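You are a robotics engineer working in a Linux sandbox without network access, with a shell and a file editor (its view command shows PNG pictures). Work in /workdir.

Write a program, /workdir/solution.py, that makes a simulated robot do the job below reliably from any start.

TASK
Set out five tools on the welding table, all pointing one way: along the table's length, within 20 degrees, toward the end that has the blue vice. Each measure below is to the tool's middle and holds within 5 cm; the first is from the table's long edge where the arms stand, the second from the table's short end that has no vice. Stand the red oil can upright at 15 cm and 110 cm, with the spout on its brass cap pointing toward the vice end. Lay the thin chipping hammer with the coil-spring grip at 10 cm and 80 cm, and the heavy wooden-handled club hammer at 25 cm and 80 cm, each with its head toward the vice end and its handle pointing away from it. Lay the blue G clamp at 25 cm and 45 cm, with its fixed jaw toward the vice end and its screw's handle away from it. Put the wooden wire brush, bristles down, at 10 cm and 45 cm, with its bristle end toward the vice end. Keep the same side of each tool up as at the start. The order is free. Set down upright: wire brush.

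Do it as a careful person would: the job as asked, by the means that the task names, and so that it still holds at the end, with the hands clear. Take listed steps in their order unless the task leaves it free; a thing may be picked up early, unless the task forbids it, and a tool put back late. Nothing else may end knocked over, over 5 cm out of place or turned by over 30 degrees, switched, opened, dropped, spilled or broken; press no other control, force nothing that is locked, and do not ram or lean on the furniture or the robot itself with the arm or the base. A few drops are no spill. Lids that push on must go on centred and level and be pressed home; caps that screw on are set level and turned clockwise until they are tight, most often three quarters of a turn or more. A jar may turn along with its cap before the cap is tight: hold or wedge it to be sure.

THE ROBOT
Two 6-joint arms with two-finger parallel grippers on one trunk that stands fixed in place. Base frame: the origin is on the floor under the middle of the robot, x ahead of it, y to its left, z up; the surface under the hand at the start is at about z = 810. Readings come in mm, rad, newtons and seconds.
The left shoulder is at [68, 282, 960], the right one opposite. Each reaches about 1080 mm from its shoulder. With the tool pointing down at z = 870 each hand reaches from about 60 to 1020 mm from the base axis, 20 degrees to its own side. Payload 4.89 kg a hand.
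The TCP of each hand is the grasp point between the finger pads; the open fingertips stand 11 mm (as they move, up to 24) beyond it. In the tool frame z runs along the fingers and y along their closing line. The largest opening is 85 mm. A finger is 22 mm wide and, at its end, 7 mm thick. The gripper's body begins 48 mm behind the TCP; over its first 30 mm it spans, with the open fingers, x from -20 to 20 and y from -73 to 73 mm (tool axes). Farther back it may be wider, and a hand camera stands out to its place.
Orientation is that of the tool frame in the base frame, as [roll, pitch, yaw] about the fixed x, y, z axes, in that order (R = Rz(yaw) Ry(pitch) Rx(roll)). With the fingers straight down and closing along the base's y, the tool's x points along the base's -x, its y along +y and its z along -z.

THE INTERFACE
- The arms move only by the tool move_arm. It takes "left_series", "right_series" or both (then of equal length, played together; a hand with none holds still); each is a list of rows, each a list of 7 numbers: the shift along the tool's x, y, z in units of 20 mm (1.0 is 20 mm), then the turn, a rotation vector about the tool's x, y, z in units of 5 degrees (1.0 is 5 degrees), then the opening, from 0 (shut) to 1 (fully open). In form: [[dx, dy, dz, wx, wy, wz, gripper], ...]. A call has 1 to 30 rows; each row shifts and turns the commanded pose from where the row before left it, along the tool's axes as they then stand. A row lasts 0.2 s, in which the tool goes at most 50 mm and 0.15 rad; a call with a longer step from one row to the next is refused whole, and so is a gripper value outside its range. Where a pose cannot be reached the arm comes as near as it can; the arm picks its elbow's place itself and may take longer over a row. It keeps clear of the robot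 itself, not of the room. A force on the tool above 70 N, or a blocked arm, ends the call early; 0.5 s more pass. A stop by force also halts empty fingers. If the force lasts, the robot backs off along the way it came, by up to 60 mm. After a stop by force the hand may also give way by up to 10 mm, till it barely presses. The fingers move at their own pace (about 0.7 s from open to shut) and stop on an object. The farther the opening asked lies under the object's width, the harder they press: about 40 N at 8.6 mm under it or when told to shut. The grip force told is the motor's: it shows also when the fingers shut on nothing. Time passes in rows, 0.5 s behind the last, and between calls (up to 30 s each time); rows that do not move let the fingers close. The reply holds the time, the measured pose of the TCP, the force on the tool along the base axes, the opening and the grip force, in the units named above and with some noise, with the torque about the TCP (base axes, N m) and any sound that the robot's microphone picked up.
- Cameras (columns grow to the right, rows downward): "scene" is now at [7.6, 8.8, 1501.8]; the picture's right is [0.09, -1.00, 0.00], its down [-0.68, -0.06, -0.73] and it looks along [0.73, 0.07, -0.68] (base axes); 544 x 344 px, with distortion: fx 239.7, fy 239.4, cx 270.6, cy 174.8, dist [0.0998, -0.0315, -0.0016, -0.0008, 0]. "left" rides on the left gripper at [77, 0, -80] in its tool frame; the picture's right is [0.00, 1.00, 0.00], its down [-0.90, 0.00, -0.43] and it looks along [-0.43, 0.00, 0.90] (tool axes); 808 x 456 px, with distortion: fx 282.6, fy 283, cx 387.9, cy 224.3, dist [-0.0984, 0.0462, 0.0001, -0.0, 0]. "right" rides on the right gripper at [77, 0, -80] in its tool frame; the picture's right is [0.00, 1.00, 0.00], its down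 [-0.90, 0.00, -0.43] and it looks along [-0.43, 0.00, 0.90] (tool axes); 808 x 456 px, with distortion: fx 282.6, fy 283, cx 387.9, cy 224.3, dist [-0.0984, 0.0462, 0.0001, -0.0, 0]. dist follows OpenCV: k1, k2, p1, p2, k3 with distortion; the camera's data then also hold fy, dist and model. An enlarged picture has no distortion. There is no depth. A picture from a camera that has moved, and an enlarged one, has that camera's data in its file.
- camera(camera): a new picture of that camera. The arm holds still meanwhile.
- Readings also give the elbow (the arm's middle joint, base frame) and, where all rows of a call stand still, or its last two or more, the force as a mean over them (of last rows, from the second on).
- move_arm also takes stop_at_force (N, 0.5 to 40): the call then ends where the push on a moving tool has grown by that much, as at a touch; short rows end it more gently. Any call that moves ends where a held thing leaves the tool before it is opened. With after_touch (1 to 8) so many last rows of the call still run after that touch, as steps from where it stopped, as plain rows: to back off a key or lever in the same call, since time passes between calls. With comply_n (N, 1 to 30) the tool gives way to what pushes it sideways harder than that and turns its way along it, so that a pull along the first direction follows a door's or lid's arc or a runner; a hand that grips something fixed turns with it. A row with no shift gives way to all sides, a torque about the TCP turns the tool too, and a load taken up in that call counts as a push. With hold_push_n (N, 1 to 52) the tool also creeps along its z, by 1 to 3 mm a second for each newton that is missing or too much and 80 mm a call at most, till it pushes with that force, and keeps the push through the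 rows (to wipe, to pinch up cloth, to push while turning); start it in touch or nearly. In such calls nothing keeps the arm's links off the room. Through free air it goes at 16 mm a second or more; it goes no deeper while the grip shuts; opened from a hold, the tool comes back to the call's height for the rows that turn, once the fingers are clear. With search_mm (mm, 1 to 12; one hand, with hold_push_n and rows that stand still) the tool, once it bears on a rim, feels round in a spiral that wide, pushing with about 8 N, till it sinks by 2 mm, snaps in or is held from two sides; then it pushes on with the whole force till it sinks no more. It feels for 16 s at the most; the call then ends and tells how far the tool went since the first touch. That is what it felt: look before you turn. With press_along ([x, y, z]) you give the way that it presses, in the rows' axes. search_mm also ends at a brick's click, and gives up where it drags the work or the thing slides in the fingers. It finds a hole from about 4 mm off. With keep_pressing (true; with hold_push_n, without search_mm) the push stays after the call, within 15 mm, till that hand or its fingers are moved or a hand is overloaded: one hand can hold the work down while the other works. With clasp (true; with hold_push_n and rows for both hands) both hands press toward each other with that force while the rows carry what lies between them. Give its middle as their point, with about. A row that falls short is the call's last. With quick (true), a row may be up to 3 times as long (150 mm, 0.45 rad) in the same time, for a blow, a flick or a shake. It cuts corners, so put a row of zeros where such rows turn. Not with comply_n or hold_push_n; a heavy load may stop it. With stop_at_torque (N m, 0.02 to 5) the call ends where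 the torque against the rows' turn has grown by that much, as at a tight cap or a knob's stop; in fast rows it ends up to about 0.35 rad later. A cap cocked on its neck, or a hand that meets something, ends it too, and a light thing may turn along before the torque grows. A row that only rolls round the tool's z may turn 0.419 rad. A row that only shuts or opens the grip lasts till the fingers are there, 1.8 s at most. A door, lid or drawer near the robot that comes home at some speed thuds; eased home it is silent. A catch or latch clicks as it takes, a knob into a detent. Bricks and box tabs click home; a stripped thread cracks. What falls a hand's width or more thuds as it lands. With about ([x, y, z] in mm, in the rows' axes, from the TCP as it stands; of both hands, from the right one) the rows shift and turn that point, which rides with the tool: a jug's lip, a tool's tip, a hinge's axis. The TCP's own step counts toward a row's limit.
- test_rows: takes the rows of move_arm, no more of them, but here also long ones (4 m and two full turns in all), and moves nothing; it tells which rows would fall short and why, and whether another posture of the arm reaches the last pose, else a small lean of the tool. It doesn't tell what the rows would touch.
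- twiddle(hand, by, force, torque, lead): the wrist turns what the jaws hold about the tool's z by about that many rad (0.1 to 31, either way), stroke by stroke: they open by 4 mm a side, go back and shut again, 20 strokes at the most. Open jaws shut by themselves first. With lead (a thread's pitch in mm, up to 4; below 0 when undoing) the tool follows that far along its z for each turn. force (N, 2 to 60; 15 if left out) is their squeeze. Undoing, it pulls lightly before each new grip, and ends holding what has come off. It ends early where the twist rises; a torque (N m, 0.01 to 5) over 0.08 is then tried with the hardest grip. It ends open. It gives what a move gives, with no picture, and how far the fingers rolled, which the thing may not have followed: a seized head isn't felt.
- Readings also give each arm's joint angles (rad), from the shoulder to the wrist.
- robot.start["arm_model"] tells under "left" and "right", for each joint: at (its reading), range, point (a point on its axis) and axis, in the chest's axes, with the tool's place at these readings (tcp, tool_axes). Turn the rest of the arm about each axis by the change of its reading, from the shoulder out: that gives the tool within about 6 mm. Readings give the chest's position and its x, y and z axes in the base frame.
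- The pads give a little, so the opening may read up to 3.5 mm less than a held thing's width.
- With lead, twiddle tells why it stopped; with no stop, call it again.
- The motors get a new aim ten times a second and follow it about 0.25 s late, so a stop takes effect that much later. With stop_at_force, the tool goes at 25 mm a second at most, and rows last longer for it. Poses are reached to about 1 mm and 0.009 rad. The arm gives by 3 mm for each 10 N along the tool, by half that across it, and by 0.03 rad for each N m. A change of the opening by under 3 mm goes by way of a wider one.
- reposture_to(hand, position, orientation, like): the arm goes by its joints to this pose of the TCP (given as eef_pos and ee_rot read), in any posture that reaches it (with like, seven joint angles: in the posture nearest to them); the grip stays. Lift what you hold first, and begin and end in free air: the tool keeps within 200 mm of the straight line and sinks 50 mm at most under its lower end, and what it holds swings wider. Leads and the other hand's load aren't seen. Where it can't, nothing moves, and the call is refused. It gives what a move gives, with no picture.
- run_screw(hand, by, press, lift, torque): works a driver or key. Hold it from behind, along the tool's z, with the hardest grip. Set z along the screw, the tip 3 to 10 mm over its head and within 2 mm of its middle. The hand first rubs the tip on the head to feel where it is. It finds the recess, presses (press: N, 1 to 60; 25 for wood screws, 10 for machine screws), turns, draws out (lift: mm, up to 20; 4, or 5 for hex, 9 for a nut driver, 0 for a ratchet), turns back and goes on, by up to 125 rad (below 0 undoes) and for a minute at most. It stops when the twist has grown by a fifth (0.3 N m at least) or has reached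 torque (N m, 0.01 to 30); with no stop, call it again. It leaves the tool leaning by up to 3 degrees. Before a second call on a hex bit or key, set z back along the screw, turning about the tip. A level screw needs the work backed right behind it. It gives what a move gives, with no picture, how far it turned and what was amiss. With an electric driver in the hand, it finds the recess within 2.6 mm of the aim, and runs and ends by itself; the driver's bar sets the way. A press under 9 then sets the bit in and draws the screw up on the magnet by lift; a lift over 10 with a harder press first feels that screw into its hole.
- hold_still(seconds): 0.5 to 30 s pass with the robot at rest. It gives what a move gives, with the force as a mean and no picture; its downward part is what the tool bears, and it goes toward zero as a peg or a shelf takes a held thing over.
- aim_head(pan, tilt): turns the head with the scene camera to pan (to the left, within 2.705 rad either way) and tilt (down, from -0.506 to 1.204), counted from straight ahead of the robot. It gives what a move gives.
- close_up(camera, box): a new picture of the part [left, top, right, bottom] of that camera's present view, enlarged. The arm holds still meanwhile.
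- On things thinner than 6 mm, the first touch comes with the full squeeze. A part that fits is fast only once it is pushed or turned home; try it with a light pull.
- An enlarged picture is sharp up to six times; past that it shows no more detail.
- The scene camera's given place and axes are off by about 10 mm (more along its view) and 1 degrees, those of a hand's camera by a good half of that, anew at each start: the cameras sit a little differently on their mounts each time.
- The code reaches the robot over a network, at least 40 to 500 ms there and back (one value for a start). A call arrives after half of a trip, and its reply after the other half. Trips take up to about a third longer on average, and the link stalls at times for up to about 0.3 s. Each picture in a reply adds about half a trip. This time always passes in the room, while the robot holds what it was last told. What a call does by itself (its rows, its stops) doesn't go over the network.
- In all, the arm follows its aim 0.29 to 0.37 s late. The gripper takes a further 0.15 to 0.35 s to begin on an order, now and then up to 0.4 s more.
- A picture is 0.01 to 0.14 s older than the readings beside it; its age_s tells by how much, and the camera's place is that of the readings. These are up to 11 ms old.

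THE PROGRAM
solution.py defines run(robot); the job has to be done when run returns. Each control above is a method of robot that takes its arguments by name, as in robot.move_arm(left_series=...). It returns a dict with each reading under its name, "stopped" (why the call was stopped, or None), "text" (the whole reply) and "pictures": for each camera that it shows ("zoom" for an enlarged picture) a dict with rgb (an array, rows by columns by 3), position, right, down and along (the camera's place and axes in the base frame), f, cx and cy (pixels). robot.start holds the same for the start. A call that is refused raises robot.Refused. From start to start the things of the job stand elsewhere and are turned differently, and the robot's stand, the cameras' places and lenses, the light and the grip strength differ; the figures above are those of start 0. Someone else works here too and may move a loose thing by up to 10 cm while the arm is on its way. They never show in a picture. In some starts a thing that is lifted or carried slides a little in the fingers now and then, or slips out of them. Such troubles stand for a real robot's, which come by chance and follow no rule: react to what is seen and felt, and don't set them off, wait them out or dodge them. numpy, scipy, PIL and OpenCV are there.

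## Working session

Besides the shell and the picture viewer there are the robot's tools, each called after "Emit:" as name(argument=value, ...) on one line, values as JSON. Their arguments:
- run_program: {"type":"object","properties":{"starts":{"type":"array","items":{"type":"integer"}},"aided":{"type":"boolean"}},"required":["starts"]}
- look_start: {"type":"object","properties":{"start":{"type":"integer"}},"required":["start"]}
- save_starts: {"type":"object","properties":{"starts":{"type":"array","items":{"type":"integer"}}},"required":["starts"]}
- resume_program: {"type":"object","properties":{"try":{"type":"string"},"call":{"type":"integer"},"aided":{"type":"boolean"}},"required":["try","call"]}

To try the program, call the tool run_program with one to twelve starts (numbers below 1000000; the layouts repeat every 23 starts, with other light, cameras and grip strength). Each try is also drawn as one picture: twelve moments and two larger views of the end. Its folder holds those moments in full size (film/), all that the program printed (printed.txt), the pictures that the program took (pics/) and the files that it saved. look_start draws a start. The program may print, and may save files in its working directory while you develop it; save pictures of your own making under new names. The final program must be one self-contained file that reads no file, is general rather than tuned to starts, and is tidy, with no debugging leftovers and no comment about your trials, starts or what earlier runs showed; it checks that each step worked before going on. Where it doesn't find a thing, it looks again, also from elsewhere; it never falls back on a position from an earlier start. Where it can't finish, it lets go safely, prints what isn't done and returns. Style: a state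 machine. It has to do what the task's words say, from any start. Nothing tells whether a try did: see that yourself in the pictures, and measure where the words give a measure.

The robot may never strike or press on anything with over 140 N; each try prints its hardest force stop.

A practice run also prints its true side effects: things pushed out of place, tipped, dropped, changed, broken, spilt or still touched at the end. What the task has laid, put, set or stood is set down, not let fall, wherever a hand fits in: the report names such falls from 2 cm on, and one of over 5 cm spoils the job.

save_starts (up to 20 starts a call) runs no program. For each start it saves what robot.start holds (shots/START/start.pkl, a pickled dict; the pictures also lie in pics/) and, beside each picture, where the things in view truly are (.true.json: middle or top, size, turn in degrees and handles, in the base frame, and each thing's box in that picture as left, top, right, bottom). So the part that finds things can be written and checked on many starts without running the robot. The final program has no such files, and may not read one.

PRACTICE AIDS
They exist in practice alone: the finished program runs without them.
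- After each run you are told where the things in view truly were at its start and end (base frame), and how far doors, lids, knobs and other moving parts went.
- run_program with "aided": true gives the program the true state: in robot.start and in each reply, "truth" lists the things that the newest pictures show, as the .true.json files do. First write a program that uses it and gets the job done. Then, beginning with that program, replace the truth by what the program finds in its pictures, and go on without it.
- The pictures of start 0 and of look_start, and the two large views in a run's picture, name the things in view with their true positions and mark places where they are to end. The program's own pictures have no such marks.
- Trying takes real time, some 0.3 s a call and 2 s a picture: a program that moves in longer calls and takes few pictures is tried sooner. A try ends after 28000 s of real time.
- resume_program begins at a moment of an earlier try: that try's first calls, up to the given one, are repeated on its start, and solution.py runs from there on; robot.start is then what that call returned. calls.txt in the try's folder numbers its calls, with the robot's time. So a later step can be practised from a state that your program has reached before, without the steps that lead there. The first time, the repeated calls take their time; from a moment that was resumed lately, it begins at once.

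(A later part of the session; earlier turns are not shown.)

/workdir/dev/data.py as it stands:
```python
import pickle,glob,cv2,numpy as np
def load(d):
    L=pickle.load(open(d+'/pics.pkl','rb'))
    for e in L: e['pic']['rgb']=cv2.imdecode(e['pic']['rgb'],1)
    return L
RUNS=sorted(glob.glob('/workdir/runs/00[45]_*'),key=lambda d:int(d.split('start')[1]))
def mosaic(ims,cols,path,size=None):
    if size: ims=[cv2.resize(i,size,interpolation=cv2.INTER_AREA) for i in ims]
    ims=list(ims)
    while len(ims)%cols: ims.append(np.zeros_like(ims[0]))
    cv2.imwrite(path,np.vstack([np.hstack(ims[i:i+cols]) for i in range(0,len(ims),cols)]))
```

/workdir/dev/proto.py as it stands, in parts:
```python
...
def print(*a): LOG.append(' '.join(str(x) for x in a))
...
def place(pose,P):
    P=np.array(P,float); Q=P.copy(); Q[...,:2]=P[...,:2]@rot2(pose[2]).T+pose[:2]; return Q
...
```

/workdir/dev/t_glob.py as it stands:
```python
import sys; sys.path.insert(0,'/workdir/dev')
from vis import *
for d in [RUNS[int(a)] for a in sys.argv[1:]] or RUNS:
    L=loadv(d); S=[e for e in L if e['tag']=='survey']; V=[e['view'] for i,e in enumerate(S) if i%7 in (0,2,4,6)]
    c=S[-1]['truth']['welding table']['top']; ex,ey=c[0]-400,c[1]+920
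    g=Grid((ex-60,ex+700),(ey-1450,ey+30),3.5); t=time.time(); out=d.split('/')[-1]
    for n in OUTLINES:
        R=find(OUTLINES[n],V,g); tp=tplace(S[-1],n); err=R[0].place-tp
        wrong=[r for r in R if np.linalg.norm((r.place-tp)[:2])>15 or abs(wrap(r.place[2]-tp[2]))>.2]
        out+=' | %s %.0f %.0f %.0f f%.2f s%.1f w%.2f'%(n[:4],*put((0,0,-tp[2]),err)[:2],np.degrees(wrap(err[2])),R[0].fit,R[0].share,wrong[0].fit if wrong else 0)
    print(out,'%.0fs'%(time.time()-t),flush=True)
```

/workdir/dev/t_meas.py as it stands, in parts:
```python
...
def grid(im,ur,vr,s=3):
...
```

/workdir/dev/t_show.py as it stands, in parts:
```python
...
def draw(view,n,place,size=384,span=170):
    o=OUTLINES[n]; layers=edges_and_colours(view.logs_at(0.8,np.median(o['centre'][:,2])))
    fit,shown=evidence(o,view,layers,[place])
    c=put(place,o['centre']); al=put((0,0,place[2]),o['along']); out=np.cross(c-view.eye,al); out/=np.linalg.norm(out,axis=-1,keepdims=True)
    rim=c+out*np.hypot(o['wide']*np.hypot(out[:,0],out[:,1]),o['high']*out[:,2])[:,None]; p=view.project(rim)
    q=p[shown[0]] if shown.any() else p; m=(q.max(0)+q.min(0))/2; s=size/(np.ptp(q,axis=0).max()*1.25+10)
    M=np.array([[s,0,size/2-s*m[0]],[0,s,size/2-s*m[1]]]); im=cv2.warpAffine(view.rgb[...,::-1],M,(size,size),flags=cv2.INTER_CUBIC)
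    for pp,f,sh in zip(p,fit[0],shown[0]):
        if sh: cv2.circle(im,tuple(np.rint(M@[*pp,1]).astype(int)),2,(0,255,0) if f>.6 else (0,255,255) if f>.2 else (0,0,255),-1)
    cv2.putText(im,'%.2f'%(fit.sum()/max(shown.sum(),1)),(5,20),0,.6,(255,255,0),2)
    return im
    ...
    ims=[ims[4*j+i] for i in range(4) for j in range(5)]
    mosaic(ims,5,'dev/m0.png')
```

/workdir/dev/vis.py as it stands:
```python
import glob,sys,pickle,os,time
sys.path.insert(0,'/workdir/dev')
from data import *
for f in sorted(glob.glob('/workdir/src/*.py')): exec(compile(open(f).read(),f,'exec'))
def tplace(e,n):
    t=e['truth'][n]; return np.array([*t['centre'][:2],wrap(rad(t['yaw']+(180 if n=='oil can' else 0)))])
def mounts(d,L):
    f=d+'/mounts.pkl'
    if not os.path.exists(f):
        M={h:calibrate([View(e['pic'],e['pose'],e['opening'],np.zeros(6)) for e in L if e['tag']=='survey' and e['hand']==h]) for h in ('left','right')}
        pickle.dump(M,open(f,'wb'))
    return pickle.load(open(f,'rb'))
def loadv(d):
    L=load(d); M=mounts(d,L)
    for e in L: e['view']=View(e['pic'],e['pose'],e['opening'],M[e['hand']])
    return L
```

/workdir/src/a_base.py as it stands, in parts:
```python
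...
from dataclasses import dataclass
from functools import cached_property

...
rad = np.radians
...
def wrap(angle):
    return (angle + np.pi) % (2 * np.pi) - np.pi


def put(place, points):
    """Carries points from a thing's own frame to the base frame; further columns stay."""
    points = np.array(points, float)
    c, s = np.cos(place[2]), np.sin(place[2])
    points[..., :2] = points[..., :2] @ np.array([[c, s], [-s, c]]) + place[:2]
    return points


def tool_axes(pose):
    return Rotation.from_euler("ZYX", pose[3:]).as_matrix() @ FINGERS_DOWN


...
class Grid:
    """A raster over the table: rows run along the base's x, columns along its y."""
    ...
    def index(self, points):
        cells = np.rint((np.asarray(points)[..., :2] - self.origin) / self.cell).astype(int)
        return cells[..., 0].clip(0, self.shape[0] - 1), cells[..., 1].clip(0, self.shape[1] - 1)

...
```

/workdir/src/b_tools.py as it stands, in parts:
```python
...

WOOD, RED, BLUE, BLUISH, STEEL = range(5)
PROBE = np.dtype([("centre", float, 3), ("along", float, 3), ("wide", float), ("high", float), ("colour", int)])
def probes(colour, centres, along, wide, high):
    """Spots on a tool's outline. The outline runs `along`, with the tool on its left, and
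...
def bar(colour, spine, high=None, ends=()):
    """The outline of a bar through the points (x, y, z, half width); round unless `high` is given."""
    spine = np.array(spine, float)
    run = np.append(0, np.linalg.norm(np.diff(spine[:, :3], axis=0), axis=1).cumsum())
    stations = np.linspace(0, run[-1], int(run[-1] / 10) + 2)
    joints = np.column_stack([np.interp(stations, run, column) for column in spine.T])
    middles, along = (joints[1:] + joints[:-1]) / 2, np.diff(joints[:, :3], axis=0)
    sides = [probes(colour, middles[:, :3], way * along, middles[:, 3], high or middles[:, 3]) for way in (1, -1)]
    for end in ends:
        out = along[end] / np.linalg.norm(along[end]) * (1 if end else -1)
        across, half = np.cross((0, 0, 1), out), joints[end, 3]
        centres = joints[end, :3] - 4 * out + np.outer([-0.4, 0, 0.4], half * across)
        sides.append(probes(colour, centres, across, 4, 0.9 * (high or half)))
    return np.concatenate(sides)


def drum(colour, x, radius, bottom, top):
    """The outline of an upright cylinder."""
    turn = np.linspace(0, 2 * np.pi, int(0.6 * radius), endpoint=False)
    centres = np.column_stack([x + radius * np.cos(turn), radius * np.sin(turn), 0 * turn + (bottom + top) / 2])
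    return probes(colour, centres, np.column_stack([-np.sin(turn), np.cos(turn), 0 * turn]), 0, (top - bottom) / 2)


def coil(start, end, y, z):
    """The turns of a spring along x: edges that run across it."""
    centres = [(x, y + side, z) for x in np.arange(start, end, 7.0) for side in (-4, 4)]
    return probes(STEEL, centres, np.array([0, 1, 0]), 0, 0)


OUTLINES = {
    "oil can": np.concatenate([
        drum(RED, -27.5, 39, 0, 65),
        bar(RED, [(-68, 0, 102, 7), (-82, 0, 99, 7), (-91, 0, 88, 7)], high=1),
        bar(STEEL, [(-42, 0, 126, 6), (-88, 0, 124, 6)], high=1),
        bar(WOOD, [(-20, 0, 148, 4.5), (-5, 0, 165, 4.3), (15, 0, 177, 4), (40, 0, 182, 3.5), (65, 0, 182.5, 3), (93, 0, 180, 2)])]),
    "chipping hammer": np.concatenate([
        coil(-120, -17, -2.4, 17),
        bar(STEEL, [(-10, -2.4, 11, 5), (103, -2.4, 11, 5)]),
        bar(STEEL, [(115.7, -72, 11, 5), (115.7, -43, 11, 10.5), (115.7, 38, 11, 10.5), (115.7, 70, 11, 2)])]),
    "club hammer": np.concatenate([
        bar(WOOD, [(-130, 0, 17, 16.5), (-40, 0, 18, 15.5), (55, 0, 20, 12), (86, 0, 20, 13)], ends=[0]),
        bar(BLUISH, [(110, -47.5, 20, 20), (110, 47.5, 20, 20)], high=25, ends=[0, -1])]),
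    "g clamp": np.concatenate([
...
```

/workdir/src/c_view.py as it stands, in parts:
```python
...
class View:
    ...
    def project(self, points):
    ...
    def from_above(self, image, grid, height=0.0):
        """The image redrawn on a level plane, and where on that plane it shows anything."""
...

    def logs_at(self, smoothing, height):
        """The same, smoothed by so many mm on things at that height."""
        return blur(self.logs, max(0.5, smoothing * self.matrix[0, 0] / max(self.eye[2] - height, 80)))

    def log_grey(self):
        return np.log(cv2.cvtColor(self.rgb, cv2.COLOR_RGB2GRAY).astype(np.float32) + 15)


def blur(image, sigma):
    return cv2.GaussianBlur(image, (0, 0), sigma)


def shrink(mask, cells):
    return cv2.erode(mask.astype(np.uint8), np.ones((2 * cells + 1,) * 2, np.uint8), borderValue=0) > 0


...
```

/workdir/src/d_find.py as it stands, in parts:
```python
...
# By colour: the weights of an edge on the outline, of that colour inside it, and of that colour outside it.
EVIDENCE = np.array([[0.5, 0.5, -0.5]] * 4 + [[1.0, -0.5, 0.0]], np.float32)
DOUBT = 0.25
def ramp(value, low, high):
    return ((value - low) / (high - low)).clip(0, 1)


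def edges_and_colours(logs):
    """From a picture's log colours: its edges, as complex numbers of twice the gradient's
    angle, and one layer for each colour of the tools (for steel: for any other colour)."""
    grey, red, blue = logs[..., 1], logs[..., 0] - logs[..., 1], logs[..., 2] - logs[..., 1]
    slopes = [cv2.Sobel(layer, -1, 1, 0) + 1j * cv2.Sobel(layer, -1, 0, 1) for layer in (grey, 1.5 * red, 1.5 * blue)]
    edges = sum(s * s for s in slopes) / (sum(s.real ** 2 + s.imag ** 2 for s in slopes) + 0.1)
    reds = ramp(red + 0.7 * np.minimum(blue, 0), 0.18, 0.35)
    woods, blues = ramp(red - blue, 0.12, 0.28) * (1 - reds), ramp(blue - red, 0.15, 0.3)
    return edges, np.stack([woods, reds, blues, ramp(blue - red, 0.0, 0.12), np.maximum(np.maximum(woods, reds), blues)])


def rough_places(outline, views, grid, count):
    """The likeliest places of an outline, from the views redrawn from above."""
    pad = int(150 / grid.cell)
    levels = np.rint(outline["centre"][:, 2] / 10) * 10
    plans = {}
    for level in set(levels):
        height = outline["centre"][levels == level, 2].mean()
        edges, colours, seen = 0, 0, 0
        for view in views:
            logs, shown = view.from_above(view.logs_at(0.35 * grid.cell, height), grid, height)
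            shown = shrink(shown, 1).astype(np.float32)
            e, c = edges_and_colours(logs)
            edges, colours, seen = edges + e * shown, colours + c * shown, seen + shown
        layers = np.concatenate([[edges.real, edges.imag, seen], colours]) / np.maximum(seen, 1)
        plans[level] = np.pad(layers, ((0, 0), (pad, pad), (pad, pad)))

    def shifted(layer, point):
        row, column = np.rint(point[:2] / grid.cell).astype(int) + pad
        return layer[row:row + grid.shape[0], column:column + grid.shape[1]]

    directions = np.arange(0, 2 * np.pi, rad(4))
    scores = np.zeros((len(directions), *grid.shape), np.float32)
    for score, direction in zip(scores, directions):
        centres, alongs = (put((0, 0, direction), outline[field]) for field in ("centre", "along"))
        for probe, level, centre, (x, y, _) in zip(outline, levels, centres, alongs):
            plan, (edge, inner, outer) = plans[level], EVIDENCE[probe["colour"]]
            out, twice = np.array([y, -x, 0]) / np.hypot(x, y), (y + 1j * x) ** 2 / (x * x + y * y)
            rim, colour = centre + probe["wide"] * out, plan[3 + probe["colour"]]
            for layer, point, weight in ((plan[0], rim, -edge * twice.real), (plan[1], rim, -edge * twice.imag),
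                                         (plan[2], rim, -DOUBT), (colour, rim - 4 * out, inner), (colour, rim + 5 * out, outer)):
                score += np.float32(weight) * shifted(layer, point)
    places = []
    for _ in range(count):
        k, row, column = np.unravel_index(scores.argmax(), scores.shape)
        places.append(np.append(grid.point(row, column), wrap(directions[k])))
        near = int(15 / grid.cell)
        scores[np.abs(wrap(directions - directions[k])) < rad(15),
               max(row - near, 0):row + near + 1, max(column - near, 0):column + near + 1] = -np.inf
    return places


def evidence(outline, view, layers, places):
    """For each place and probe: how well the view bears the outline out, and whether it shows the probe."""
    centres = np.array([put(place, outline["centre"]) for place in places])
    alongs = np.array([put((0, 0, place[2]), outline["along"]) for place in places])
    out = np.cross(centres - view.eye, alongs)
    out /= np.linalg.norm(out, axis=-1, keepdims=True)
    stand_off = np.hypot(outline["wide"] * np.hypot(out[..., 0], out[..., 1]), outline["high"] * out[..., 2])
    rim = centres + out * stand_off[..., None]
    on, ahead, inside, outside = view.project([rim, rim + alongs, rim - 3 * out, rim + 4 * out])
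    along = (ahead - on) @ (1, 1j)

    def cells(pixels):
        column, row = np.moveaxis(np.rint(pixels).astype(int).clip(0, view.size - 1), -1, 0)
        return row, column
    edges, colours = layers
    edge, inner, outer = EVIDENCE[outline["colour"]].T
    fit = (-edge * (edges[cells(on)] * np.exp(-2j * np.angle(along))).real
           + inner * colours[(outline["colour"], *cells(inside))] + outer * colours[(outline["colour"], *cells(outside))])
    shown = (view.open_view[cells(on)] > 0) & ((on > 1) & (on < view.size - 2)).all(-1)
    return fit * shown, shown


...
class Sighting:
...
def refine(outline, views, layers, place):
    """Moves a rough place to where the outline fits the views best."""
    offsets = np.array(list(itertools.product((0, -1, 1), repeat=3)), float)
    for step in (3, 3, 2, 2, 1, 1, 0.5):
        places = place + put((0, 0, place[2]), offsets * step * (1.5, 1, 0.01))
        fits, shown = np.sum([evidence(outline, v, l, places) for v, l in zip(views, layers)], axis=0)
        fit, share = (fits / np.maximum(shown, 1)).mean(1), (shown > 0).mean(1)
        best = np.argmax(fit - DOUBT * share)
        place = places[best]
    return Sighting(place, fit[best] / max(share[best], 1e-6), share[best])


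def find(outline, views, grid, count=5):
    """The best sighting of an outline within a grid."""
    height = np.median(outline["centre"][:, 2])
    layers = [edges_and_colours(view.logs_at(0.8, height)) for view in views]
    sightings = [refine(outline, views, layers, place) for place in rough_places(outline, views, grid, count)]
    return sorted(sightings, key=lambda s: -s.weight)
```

```bash
cd /workdir && python - <<'E'
s=open('src/a_base.py').read()
a=s.index("def put("); b=s.index("def tool_axes")
s=s[:a]+'''def put(places, points):
    """Carries points from a thing's own frame to the base frame, for one place or an array
    of them. Columns after x and y stay as they are."""
    places, points = np.asarray(places, float), np.asarray(points, float)
    x, y, direction = (places[..., k].reshape(places.shape[:-1] + (1,) * (points.ndim - 1)) for k in range(3))
    c, s = np.cos(direction), np.sin(direction)
    moved = np.broadcast_to(points, places.shape[:-1] + points.shape).copy()
    moved[..., 0] = x + c * points[..., 0] - s * points[..., 1]
    moved[..., 1] = y + s * points[..., 0] + c * points[..., 1]
    return moved


def turn(places, vectors):
    """Like put, for directions."""
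    return put(np.multiply(places, (0, 0, 1)), vectors)


'''+s[b:]
s=s.replace("from functools import cached_property","from functools import cache, cached_property")
open('src/a_base.py','w').write(s)
s=open('src/b_tools.py').read()
s=s.replace("""    turn = np.linspace(0, 2 * np.pi, int(0.6 * radius), endpoint=False)
    centres = np.column_stack([x + radius * np.cos(turn), radius * np.sin(turn), 0 * turn + (bottom + top) / 2])
    return probes(colour, centres, np.column_stack([-np.sin(turn), np.cos(turn), 0 * turn]), 0, (top - bottom) / 2)""",
"""    around = [(x, 0, angle) for angle in np.arange(0, 2 * np.pi, 10 / radius)]
    return probes(colour, put(around, (radius, 0, (bottom + top) / 2)), turn(around, (0, 1, 0)), 0, (top - bottom) / 2)""")
open('src/b_tools.py','w').write(s)
s=open('src/d_find.py').read()
a=s.index("def rough_places"); b=s.index("    places = []\n")
s=s[:a]+'''def rough_places(outline, views, grid, count):
    """The likeliest places of an outline, from the views redrawn from above."""
    pad, sectors = int(150 / grid.cell), 24
    levels = np.rint(outline["centre"][:, 2] / 10).astype(int)

    @cache
    def plan(level):
        height = outline["centre"][levels == level, 2].mean()
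        edges, colours, seen = 0, 0, 0
        for view in views:
            logs, shown = view.from_above(view.logs_at(0.35 * grid.cell, height), grid, height)
            shown = shrink(shown, 1).astype(np.float32)
            e, c = edges_and_colours(logs)
            edges, colours, seen = edges + e * shown, colours + c * shown, seen + shown
        return [layer / np.maximum(seen, 1) for layer in (edges, colours, seen)]

    @cache
    def probe_scores(level, colour, sector):
        edges, colours, seen = plan(level)
        edge, inner, outer = EVIDENCE[colour]
        angle = 2 * np.pi * sector / sectors
        out = np.array([np.sin(angle), -np.cos(angle)]) / grid.cell
        inside, outside = (np.roll(colours[colour], np.rint(-mm * out).astype(int), (0, 1)) for mm in (-4, 5))
        fit = edge * (edges * np.exp(2j * angle)).real + inner * inside + outer * outside - DOUBT * seen
        return np.pad(fit.astype(np.float32), pad)

    directions = np.arange(0, 2 * np.pi, rad(4))
    angles = np.arctan2(outline["along"][:, 1], outline["along"][:, 0])
    rims = outline["centre"][:, :2] + outline["wide"][:, None] * np.column_stack([np.sin(angles), -np.cos(angles)])
    scores = np.zeros((len(directions), *grid.shape), np.float32)
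    for score, direction in zip(scores, directions):
        corners = np.rint(put((0, 0, direction), rims) / grid.cell).astype(int) + pad
        sector = np.rint((angles + direction) / (2 * np.pi) * sectors).astype(int) % sectors
        for (row, column), *kind in zip(corners, levels, outline["colour"], sector):
            score += probe_scores(*kind)[row:row + grid.shape[0], column:column + grid.shape[1]]
'''+s[b:]
s=s.replace("""    centres = np.array([put(place, outline["centre"]) for place in places])
    alongs = np.array([put((0, 0, place[2]), outline["along"]) for place in places])
""","""    centres, alongs = put(places, outline["centre"]), turn(places, outline["along"])
""")
s=s.replace("place + put((0, 0, place[2]), offsets","place + turn(place, offsets")
open('src/d_find.py','w').write(s)
E
(python dev/t_glob.py 0 1 2 3 4 5 6 > /tmp/a.txt &  python dev/t_glob.py 7 8 9 10 11 12 13 > /tmp/b.txt; wait; cat /tmp/a.txt /tmp/b.txt)
```

```text
004_start0 | oil  0 -1 -0 f0.64 s1.0 w0.36 | chip -4 -2 2 f0.47 s1.0 w0.25 | club 2 0 0 f0.70 s1.0 w0.52 | g cl -2 2 1 f0.73 s1.0 w0.29 | wire 1 -0 -1 f0.80 s1.0 w0.70 8s
004_start1 | oil  -0 -1 -1 f0.54 s1.0 w0.32 | chip 2 2 -3 f0.50 s1.0 w0.28 | club 3 -1 -1 f0.70 s1.0 w0.46 | g cl -0 1 1 f0.71 s1.0 w0.16 | wire 0 -0 -1 f0.82 s1.0 w0.72 7s
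005_start2 | oil  -1 -0 1 f0.59 s1.0 w0.37 | chip -1 0 0 f0.52 s1.0 w0.27 | club 2 -1 -1 f0.67 s1.0 w0.46 | g cl 0 0 1 f0.73 s1.0 w0.00 | wire 0 -1 -0 f0.80 s1.0 w0.66 7s
005_start3 | oil  1 -1 -0 f0.61 s1.0 w0.36 | chip 1 1 -1 f0.55 s1.0 w0.26 | club -0 0 -0 f0.70 s1.0 w0.51 | g cl 2 -1 0 f0.74 s1.0 w0.48 | wire -1 -1 -1 f0.83 s1.0 w0.69 7s
005_start4 | oil  -1 -1 0 f0.57 s1.0 w0.41 | chip 1 1 1 f0.52 s1.0 w0.31 | club 4 0 -1 f0.68 s1.0 w0.37 | g cl 2 -0 0 f0.70 s1.0 w0.49 | wire -2 -1 -0 f0.82 s1.0 w0.67 8s
005_start5 | oil  -1 1 -0 f0.65 s1.0 w0.24 | chip -1 -1 1 f0.46 s1.0 w0.29 | club 3 -0 -1 f0.76 s1.0 w0.45 | g cl -1 3 -0 f0.80 s1.0 w0.18 | wire -0 1 -0 f0.86 s1.0 w0.66 9s
005_start6 | oil  -1 0 0 f0.63 s1.0 w0.29 | chip -1 -0 1 f0.49 s1.0 w0.30 | club 1 0 -0 f0.70 s1.0 w0.51 | g cl -1 0 1 f0.78 s1.0 w0.18 | wire 1 1 -0 f0.83 s1.0 w0.68 9s
005_start7 | oil  1 1 -1 f0.64 s1.0 w0.35 | chip -3 -3 2 f0.49 s1.0 w0.31 | club 2 -1 -0 f0.71 s1.0 w0.41 | g cl 0 2 0 f0.79 s1.0 w0.00 | wire 3 -2 -1 f0.83 s1.0 w0.68 8s
005_start8 | oil  -1 -0 -1 f0.56 s1.0 w0.41 | chip -2 0 2 f0.45 s1.0 w0.36 | club 1 1 0 f0.75 s1.0 w0.49 | g cl 1 -0 -1 f0.75 s1.0 w0.00 | wire 1 2 1 f0.85 s1.0 w0.65 7s
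005_start9 | oil  1 0 0 f0.75 s1.0 w0.18 | chip 2 1 -2 f0.55 s1.0 w0.31 | club 2 -1 -1 f0.72 s1.0 w0.45 | g cl 3 1 -1 f0.76 s1.0 w0.52 | wire -1 -0 0 f0.76 s1.0 w0.64 8s
005_start10 | oil  -1 -1 -1 f0.60 s1.0 w0.35 | chip 2 1 -2 f0.55 s1.0 w0.36 | club 1 1 -0 f0.73 s1.0 w0.49 | g cl 2 0 -1 f0.75 s1.0 w0.15 | wire -0 1 1 f0.75 s1.0 w0.69 7s
005_start12 | oil  -0 -0 -1 f0.56 s1.0 w0.28 | chip 3 3 -2 f0.52 s1.0 w0.30 | club 1 -1 -1 f0.79 s1.0 w0.45 | g cl 0 2 1 f0.81 s1.0 w0.29 | wire -2 1 0 f0.84 s1.0 w0.72 9s
005_start13 | oil  -0 -0 0 f0.59 s1.0 w0.26 | chip -1 -1 2 f0.48 s1.0 w0.38 | club 1 -1 0 f0.74 s1.0 w0.43 | g cl 1 1 -1 f0.78 s1.0 w0.18 | wire -0 -1 0 f0.88 s1.0 w0.63 9s
005_start16 | oil  0 0 1 f0.65 s1.0 w0.24 | chip 2 -1 3 f0.45 s1.0 w0.38 | club -1 0 0 f0.67 s1.0 w0.42 | g cl 0 -0 -2 f0.73 s1.0 w0.16 | wire -2 -2 -0 f0.81 s1.0 w0.68 8s
```

```bash
cd /workdir && cat > dev/t_avg2.py <<'E'
import sys; sys.path.insert(0,'/workdir/dev')
from vis import *
n='chipping hammer'; A={k:[0,0] for k in ('survey','hover')}
X,Y=np.meshgrid(np.arange(-150,150,1/3),np.arange(80,-80,-1/3))
for d in RUNS:
    L=loadv(d); S=[e for e in L if e['tag']=='survey']
    for k,EE in (('survey',S[::2]),('hover',[e for e in L if e['tag'] in('hover '+n,'pre '+n,'after '+n)])):
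        for e in EE:
            tp=tplace(e if k=='hover' else S[-1],n); v=e['view']; P=put(tp,np.dstack([X,Y,0*X+11])); p=v.project(P).astype(np.float32)
            al=(v.project(P+turn(tp,(1,0,0)))-p)@(1,1j); ed,_=edges_and_colours(v.logs_at(.8,11))
            m=cv2.remap(v.open_view,p[...,0],p[...,1],cv2.INTER_NEAREST)*1.
            E=cv2.remap(ed.real.copy(),p[...,0],p[...,1],1)+1j*cv2.remap(ed.imag.copy(),p[...,0],p[...,1],1)
            A[k][0]+=m*-(E*np.exp(-2j*np.angle(al))); A[k][1]+=m
ims=[]
for k in A:
    M=A[k][0]/np.maximum(A[k][1],1)
    for c in (M.real,M.imag):
        im=(255*np.dstack([(-c).clip(0,1),0*c,c.clip(0,1)])).astype(np.uint8)
        for x in range(-140,150,20): cv2.putText(im,str(x),((x+150)*3-10,470),0,.4,(255,255,255))
        ims.append(im)
    print(k,'coil',[(y,np.round(M[int((80-y)*3),30*3:130*3].mean(),2)) for y in np.arange(-16.4,13,2)])
mosaic(ims,2,'dev/m0.png',(720,384))
E
python dev/t_avg2.py | sed 's/np.float64//g;s/np.complex128//g'
```

```text
survey coil [((-16.4), (0.15-0j)), ((-14.399999999999999), (0.07+0j)), ((-12.399999999999999), (-0.05+0.01j)), ((-10.399999999999999), (-0.13+0.04j)), ((-8.399999999999999), (-0.17+0.07j)), ((-6.399999999999999), (-0.2+0.07j)), ((-4.399999999999999), (-0.13+0.06j)), ((-2.3999999999999986), (-0.04+0.05j)), ((-0.3999999999999986), (-0.13+0.07j)), ((1.6000000000000014), (-0.21+0.08j)), ((3.6000000000000014), (-0.22+0.08j)), ((5.600000000000001), (-0.2+0.05j)), ((7.600000000000001), (-0.1+0.03j)), ((9.600000000000001), (-0+0j)), ((11.600000000000001), (0.05-0.01j))]
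hover coil [((-16.4), (0.15+0.01j)), ((-14.399999999999999), (0.16+0.06j)), ((-12.399999999999999), (-0.06+0.13j)), ((-10.399999999999999), (-0.16+0.16j)), ((-8.399999999999999), (-0.01+0.14j)), ((-6.399999999999999), (-0.05+0.1j)), ((-4.399999999999999), (0.01+0.1j)), ((-2.3999999999999986), (0.05+0.07j)), ((-0.3999999999999986), (0.03+0.02j)), ((1.6000000000000014), (-0.14+0.01j)), ((3.6000000000000014), (-0.12-0.03j)), ((5.600000000000001), (-0.22-0.05j)), ((7.600000000000001), (-0.07-0.04j)), ((9.600000000000001), (0.11-0j)), ((11.600000000000001), (0.1-0j))]
```

View /workdir/dev/m0.png

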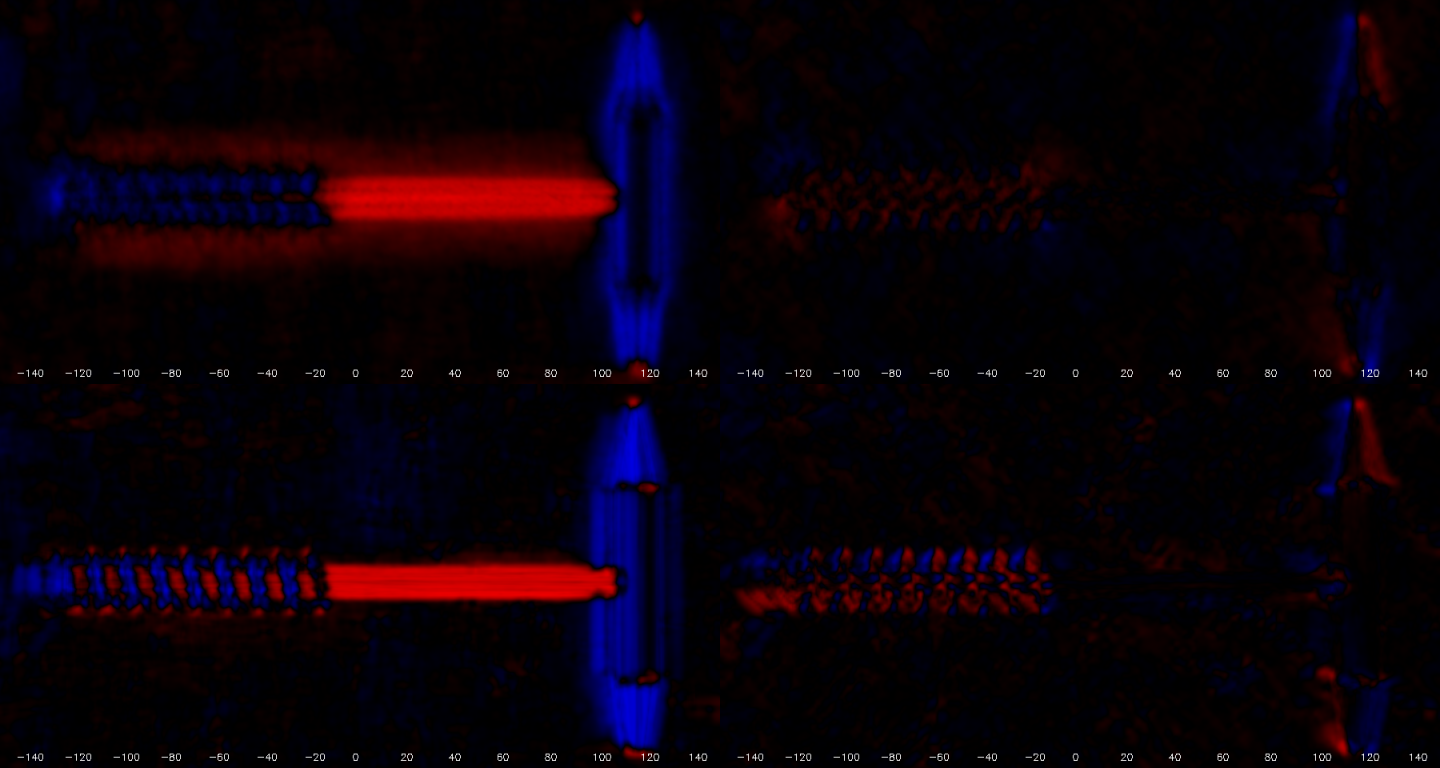

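```bash
cd /workdir && python - <<'E'
s=open('src/b_tools.py').read()
a=s.index("def coil("); b=s.index("OUTLINES")
s=s[:a]+s[b:]
s=s.replace("WOOD, RED, BLUE, BLUISH, STEEL = range(5)","WOOD, RED, BLUE, BLUISH, STEEL, COIL = range(6)")
s=s.replace("coil(-120, -17, -2.4, 17),","bar(COIL, [(-122, -2.4, 12, 12), (-16, -2.4, 12, 12)]),")
open('src/b_tools.py','w').write(s)
s=open('src/d_find.py').read()
s=s.replace("[[1.0, -0.5, 0.0]], np.float32)","[[1.0, -0.5, 0.0], [0.0, 1.0, -1.0]], np.float32)")
s=s.replace("def edges_and_colours(logs):","def edges_and_colours(logs, scale):")
s=s.replace("""    return edges, np.stack([woods, reds, blues, ramp(blue - red, 0.0, 0.12), np.maximum(np.maximum(woods, reds), blues)])""",
"""    spread = max(1.0, 3 * scale)
    busy = blur(np.abs(edges), spread) - np.hypot(blur(edges.real, spread), blur(edges.imag, spread))
    return edges, np.stack([woods, reds, blues, ramp(blue - red, 0.0, 0.12),
                            np.maximum(np.maximum(woods, reds), blues), ramp(busy, 0.15, 0.5)])""")
s=s.replace("view.from_above(view.logs_at(0.35 * grid.cell, height), grid, height)","view.from_above(blur(view.logs, 0.35 * grid.cell * view.scale(height)), grid, height)")
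s=s.replace("e, c = edges_and_colours(logs)","e, c = edges_and_colours(logs, 1 / grid.cell)")
s=s.replace("[edges_and_colours(view.logs_at(0.8, height)) for view in views]","[view_layers(view, height) for view in views]")
s=s.replace("def rough_places(","""def view_layers(view, height):
    scale = view.scale(height)
    return edges_and_colours(blur(view.logs, max(0.5, 0.8 * scale)), scale)


def rough_places(""")
s=s.replace("rim - 3 * out, rim + 4 * out]","rim - 4 * out, rim + 5 * out]")
open('src/d_find.py','w').write(s)
s=open('src/c_view.py').read()
a=s.index("    def logs_at"); b=s.index("    def log_grey")
s=s[:a]+'''    def scale(self, height):
        """About how many pixels a mm takes up at that height."""
        return self.matrix[0, 0] / max(self.eye[2] - height, 80)

'''+s[b:]
open('src/c_view.py','w').write(s)
s=open('dev/t_show.py').read()
s=s.replace("edges_and_colours(view.logs_at(0.8,np.median(o['centre'][:,2])))","view_layers(view,np.median(o['centre'][:,2]))")
open('dev/t_show.py','w').write(s)
E
cat > dev/t_loc.py <<'E'
import sys; sys.path.insert(0,'/workdir/dev')
from vis import *
rng=np.random.default_rng(0); part=int(sys.argv[1]); names=sys.argv[2:]; out=[]
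for d in RUNS[part::2]:
    L=loadv(d)
    for i,e in enumerate(L):
        k,_,n=e['tag'].partition(' ')
        if k not in('pre','hover','low','down','after','lost') or (names and n[:4] not in names): continue
        tp=tplace(e,n); c=tp[:2]+rng.uniform(-60,60,2); t=time.time()
        R=find(OUTLINES[n],[e['view']],Grid((c[0]-190,c[0]+190),(c[1]-190,c[1]+190),2.5))
        err=R[0].place-tp; wrong=[r for r in R if np.linalg.norm((r.place-tp)[:2])>15 or abs(wrap(r.place[2]-tp[2]))>.2]
        out.append((d,i,k,n,*turn((0,0,-tp[2]),err)[:2],np.degrees(wrap(err[2])),R[0].fit,R[0].share,wrong[0].fit if wrong else 0,wrong[0].share if wrong else 0,time.time()-t))
pickle.dump(out,open('/tmp/loc%d.pkl'%part,'wb'))
E
cat > dev/t_locr.py <<'E'
import pickle,numpy as np
O=pickle.load(open('/tmp/loc0.pkl','rb'))+pickle.load(open('/tmp/loc1.pkl','rb'))
for n in sorted({o[3] for o in O}):
    for k in ('pre','hover','low','down','after','lost'):
        S=[o for o in O if o[2]==k and o[3]==n]
        if not S: continue
        A=np.array([o[4:] for o in S]); ok=(np.hypot(A[:,0],A[:,1])<12)&(abs(A[:,2])<8); G=A[ok] if ok.any() else A
        print('%-5s %-6s n%2d mean %s max %s fit %.2f..%.2f share>%.2f wrong<%.2f t%.1f'%(n[:5],k,len(S),G[:,:3].mean(0).round(1),abs(G[:,:3]).max(0).round(1),G[:,3].min(),np.median(G[:,3]),G[:,4].min(),G[G[:,6]>.3,5].max(initial=0),A[:,7].mean()),
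              ' '.join('BAD(%s#%d %.0f %.0f %.0f f%.2f s%.2f)'%(o[0].split('start')[1],o[1],*o[4:9]) for o,g in zip(S,ok) if not g))
E
(python dev/t_loc.py 0 & python dev/t_loc.py 1; wait; python dev/t_locr.py)
```

```text
chipp pre    n18 mean [-0.4  0.1 -0.1] max [5.4 1.7 1. ] fit 0.74..0.79 share>1.00 wrong<0.69 t0.3 
chipp hover  n18 mean [-0.9  0.1  0. ] max [8.1 2.3 0.9] fit 0.63..0.72 share>0.97 wrong<0.70 t0.3 BAD(6#21 -16 1 0 f0.66 s0.95) BAD(16#21 -16 1 -0 f0.66 s0.96)
chipp low    n14 mean [ 0.8 -1.4 -0.2] max [3.6 8.  1.1] fit 0.66..0.75 share>0.61 wrong<0.61 t0.3 BAD(6#22 -15 1 0 f0.66 s0.74) BAD(8#22 19 1 0 f0.60 s0.87) BAD(13#22 18 2 -0 f0.62 s0.87) BAD(5#22 21 2 -0 f0.61 s0.87) BAD(16#22 20 1 -0 f0.59 s0.87) BAD(16#30 19 1 -1 f0.60 s0.87)
chipp down   n13 mean [-1.4 -0.8  0.2] max [3.3 3.4 0.9] fit 0.54..0.60 share>0.66 wrong<0.60 t0.3 BAD(6#23 35 2 -1 f0.59 s0.68) BAD(13#23 27 3 -0 f0.55 s0.71) BAD(7#23 25 1 -1 f0.66 s0.74)
chipp after  n14 mean [-2.9 -0.6 -0. ] max [7.2 1.6 0.3] fit 0.70..0.81 share>0.97 wrong<0.68 t0.3 BAD(6#25 -15 0 -0 f0.75 s0.95) BAD(8#25 -15 1 -0 f0.71 s0.95) BAD(13#25 -15 0 -0 f0.74 s0.95) BAD(16#33 -16 0 -1 f0.77 s0.95)
chipp lost   n 3 mean [-3.   1.1  0.3] max [4.7 3.1 1. ] fit 0.62..0.70 share>0.92 wrong<0.63 t0.3 
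club  pre    n17 mean [ 3.9 -0.2 -0.1] max [7.2 1.7 1.4] fit 0.73..0.81 share>0.82 wrong<0.93 t0.3 
club  hover  n17 mean [7.1 0.3 0.4] max [11.7  1.9  1.7] fit 0.65..0.72 share>0.71 wrong<0.80 t0.3 
club  low    n15 mean [3.1 0.2 0.1] max [7.2 1.3 1.1] fit 0.62..0.72 share>0.52 wrong<0.74 t0.3 BAD(2#28 16 1 -0 f0.64 s0.58) BAD(8#28 15 1 0 f0.66 s0.62) BAD(7#31 18 -0 -0 f0.68 s0.60)
club  down   n13 mean [ 2.6  0.3 -0.2] max [7.5 1.6 0.9] fit 0.60..0.69 share>0.49 wrong<0.74 t0.3 BAD(2#29 29 1 -0 f0.62 s0.49) BAD(13#29 24 -1 0 f0.65 s0.48) BAD(16#37 34 2 1 f0.69 s0.52) BAD(16#42 30 1 0 f0.70 s0.49)
club  after  n14 mean [ 7.7  0.8 -0.5] max [11.3  2.1  1.3] fit 0.68..0.71 share>0.71 wrong<0.65 t0.3 
club  lost   n 1 mean [10.3  1.1  0.9] max [10.3  1.1  0.9] fit 0.74..0.74 share>0.73 wrong<0.79 t0.3 
g cla pre    n20 mean [-0.6  0.7  0.1] max [3.4 2.4 2.7] fit 0.80..0.83 share>1.00 wrong<0.54 t0.3 
g cla hover  n20 mean [-0.9  0.4  0.3] max [4.2 1.3 2. ] fit 0.73..0.77 share>0.97 wrong<0.51 t0.3 
g cla low    n18 mean [-0.3  0.4 -0.3] max [2.3 2.  3.1] fit 0.68..0.83 share>0.62 wrong<0.52 t0.3 
g cla down   n15 mean [0.4 0.1 0. ] max [2.2 1.8 1.3] fit 0.70..0.76 share>0.62 wrong<0.54 t0.3 
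g cla after  n14 mean [ 0.4  0.5 -0.1] max [3.4 3.1 2.3] fit 0.73..0.77 share>0.97 wrong<0.52 t0.3 
g cla lost   n 3 mean [-0.1  0.5  0.9] max [0.8 1.6 3.7] fit 0.78..0.83 share>0.68 wrong<0.51 t0.4 
oil c pre    n15 mean [0.6 0.  0. ] max [5.8 2.1 0.9] fit 0.67..0.74 share>1.00 wrong<0.50 t0.5 
oil c hover  n15 mean [ 0.2 -0.2  0.1] max [6.  2.6 1. ] fit 0.67..0.72 share>1.00 wrong<0.50 t0.5 
oil c low    n13 mean [ 1.9  0.1 -0.1] max [8.5 2.2 0.6] fit 0.52..0.65 share>0.91 wrong<0.59 t0.5 
oil c down   n13 mean [ 1.7 -0.9 -0.8] max [9.7 4.5 2.8] fit 0.41..0.51 share>0.64 wrong<0.47 t0.5 
oil c after  n14 mean [-0.3 -0.2 -0. ] max [5.3 2.  0.9] fit 0.66..0.70 share>1.00 wrong<0.50 t0.5 
oil c lost   n 1 mean [ 1.9 -0.4  0.6] max [1.9 0.4 0.6] fit 0.67..0.67 share>1.00 wrong<0.35 t0.5 
wire  pre    n18 mean [-0.8  0.2 -0.2] max [4.9 2.  1.1] fit 0.87..0.94 share>0.66 wrong<0.87 t0.3 
wire  hover  n18 mean [-1.3  0.4 -0. ] max [5.6 2.  0.6] fit 0.91..0.94 share>0.76 wrong<0.85 t0.3 
wire  low    n15 mean [-2.4  0.1  0. ] max [4.7 1.6 0.6] fit 0.90..0.92 share>0.73 wrong<0.84 t0.3 
wire  down   n14 mean [-2.8  0.2  0.1] max [5.1 2.  0.7] fit 0.83..0.88 share>0.68 wrong<0.83 t0.3 
wire  after  n14 mean [-1.3  0.2  0. ] max [3.3 2.  0.6] fit 0.89..0.92 share>0.76 wrong<0.79 t0.3 
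wire  lost   n 3 mean [-0.4  1.9  0.3] max [1.8 2.1 0.9] fit 0.87..0.93 share>0.82 wrong<0.77 t0.3 
```

```bash
cd /workdir && python - <<'E'
s=open('src/b_tools.py').read()
s=s.replace("""bar(STEEL, [(115.7, -72, 11, 5), (115.7, -43, 11, 10.5), (115.7, 38, 11, 10.5), (115.7, 70, 11, 2)])""",
"""bar(STEEL, [(115.7, -42.7, 21, 10), (115.7, 37.7, 21, 10)], high=0.5, ends=[0, -1]),
        bar(STEEL, [(115.7, -46, 11, 8.5), (115.7, -72, 11, 5)], ends=[-1]),
        bar(STEEL, [(115.7, 41, 11, 8), (115.7, 70, 11, 2)])""")
s=s.replace("(86, 0, 20, 13)], ends=[0]),","(90, 0, 20, 13)], ends=[0, -1]),")
s=s.replace("[(110, -47.5, 20, 20), (110, 47.5, 20, 20)], high=25","[(110, -46, 37, 19), (110, 46, 37, 19)], high=3")
s=s.replace("np.outer([-0.4, 0, 0.4], half * across)","np.outer(np.linspace(-0.4, 0.4, 4), half * across)")
open('src/b_tools.py','w').write(s)
s=open('src/d_find.py').read()
s=s.replace("""        fit, share = (fits / np.maximum(shown, 1)).mean(1), (shown > 0).mean(1)
        best = np.argmax(fit - DOUBT * share)
        place = places[best]
    return Sighting(place, fit[best] / max(share[best], 1e-6), share[best])""","""        in_view = (shown > 0).all(0)
        fit = (fits / np.maximum(shown, 1))[:, in_view].sum(1) / max(in_view.sum(), 1)
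        place = places[fit.argmax()]
    return Sighting(place, fit.max(), in_view.mean())""")
open('src/d_find.py','w').write(s)
E
(python dev/t_loc.py 0 chip club & python dev/t_loc.py 1 chip club; wait; python dev/t_locr.py)
```

```text
chipp pre    n18 mean [-1.9  0.1 -0.2] max [4.6 1.8 0.9] fit 0.69..0.74 share>1.00 wrong<0.56 t0.4 
chipp hover  n18 mean [-2.7  0.1 -0.2] max [5.1 2.6 1.4] fit 0.61..0.68 share>0.90 wrong<0.61 t0.4 
chipp low    n14 mean [-1.5 -0.9 -0.3] max [5.2 5.6 1.1] fit 0.65..0.68 share>0.57 wrong<0.72 t0.4 BAD(6#22 -22 2 -1 f0.72 s0.62) BAD(8#22 -22 1 1 f0.66 s0.64) BAD(5#22 -23 2 0 f0.75 s0.61) BAD(7#22 -21 1 -0 f0.73 s0.61) BAD(16#22 -22 1 -0 f0.75 s0.61)
chipp down   n13 mean [ 1.4  0.2 -0. ] max [10.3  4.9  0.9] fit 0.56..0.62 share>0.53 wrong<0.61 t0.4 BAD(13#23 13 3 -1 f0.57 s0.58)
chipp after  n14 mean [-2.1 -0.5 -0.4] max [4.4 1.6 0.9] fit 0.64..0.73 share>0.90 wrong<0.60 t0.3 
chipp lost   n 3 mean [-5.   0.4 -0.2] max [5.6 0.9 0.7] fit 0.59..0.64 share>0.82 wrong<0.59 t0.4 
club  pre    n17 mean [-0.2  0.   0.1] max [3.9 1.5 1.1] fit 0.71..0.78 share>0.80 wrong<0.78 t0.3 
club  hover  n17 mean [-0.8  0.1  0.5] max [3.2 1.4 1.4] fit 0.64..0.72 share>0.71 wrong<0.81 t0.3 
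club  low    n15 mean [-0.9  0.1 -0.1] max [4.2 1.6 2. ] fit 0.67..0.79 share>0.44 wrong<0.77 t0.3 
club  down   n13 mean [-0.5  0.4 -0.1] max [7.2 1.8 1.2] fit 0.56..0.76 share>0.46 wrong<0.73 t0.4 
club  after  n14 mean [-0.5  0.8 -0.2] max [2.8 2.1 1.4] fit 0.71..0.73 share>0.71 wrong<0.66 t0.3 
club  lost   n 1 mean [-3.2  0.8  0.9] max [3.2 0.8 0.9] fit 0.77..0.77 share>0.68 wrong<0.79 t0.4 
```

```bash
cd /workdir && cat > dev/t_sweep.py <<'E'
import sys; sys.path.insert(0,'/workdir/dev')
from vis import *
def sweep(views,grid,levels):
    scores=[]; greys=[blur(v.logs.mean(-1),.7) for v in views]
    for h in levels:
        total=own=seen=0
        for v,g in zip(views,greys):
            p,shown=v.from_above(g,grid,h); shown=shrink(shown,2).astype(np.float32)
            d=p-blur(p,2); d*=shown/np.sqrt(blur(d*d,2)+.02**2)
            total=total+d; own=own+d*d; seen=seen+shown
        scores.append(blur((total*total-own)/np.maximum(seen*(seen-1),12),2.5))
    return np.array(scores)
ims=[]
for k in sys.argv[1:]:
    L=loadv(RUNS[int(k)]); S=[e for e in L if e['tag']=='survey']; V=[e['view'] for e in S]
    c=S[-1]['truth']['welding table']['top']; ex,ey=c[0]-400,c[1]+920
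    g=Grid((ex-40,ex+720),(ey-1500,ey+40),2.5); t=time.time(); lv=np.arange(0,200,7.)
    sc=sweep(V,g,lv); print(time.time()-t)
    best=sc.argmax(0); top=sc.max(0); H=lv[best]
    im=cv2.applyColorMap((H*1.27).astype(np.uint8),cv2.COLORMAP_TURBO)*((top>.25)[...,None]).astype(np.uint8)
    P=[v.from_above(v.rgb,g,0) for v in V]; M=(sum(p*m[...,None]*1. for p,m in P)/np.maximum(sum(m*1. for p,m in P),1)[...,None]).astype(np.uint8)
    ims+=[M[::-1,::-1,::-1],im[::-1,::-1],np.dstack([(top.clip(0,1)*255).astype(np.uint8)]*3)[::-1,::-1]]
mosaic(ims,3,'dev/m0.png')
E
python dev/t_sweep.py 3 6 9 12
```

```text
3.7976174354553223
3.803347110748291
3.4424595832824707
3.510359525680542
```

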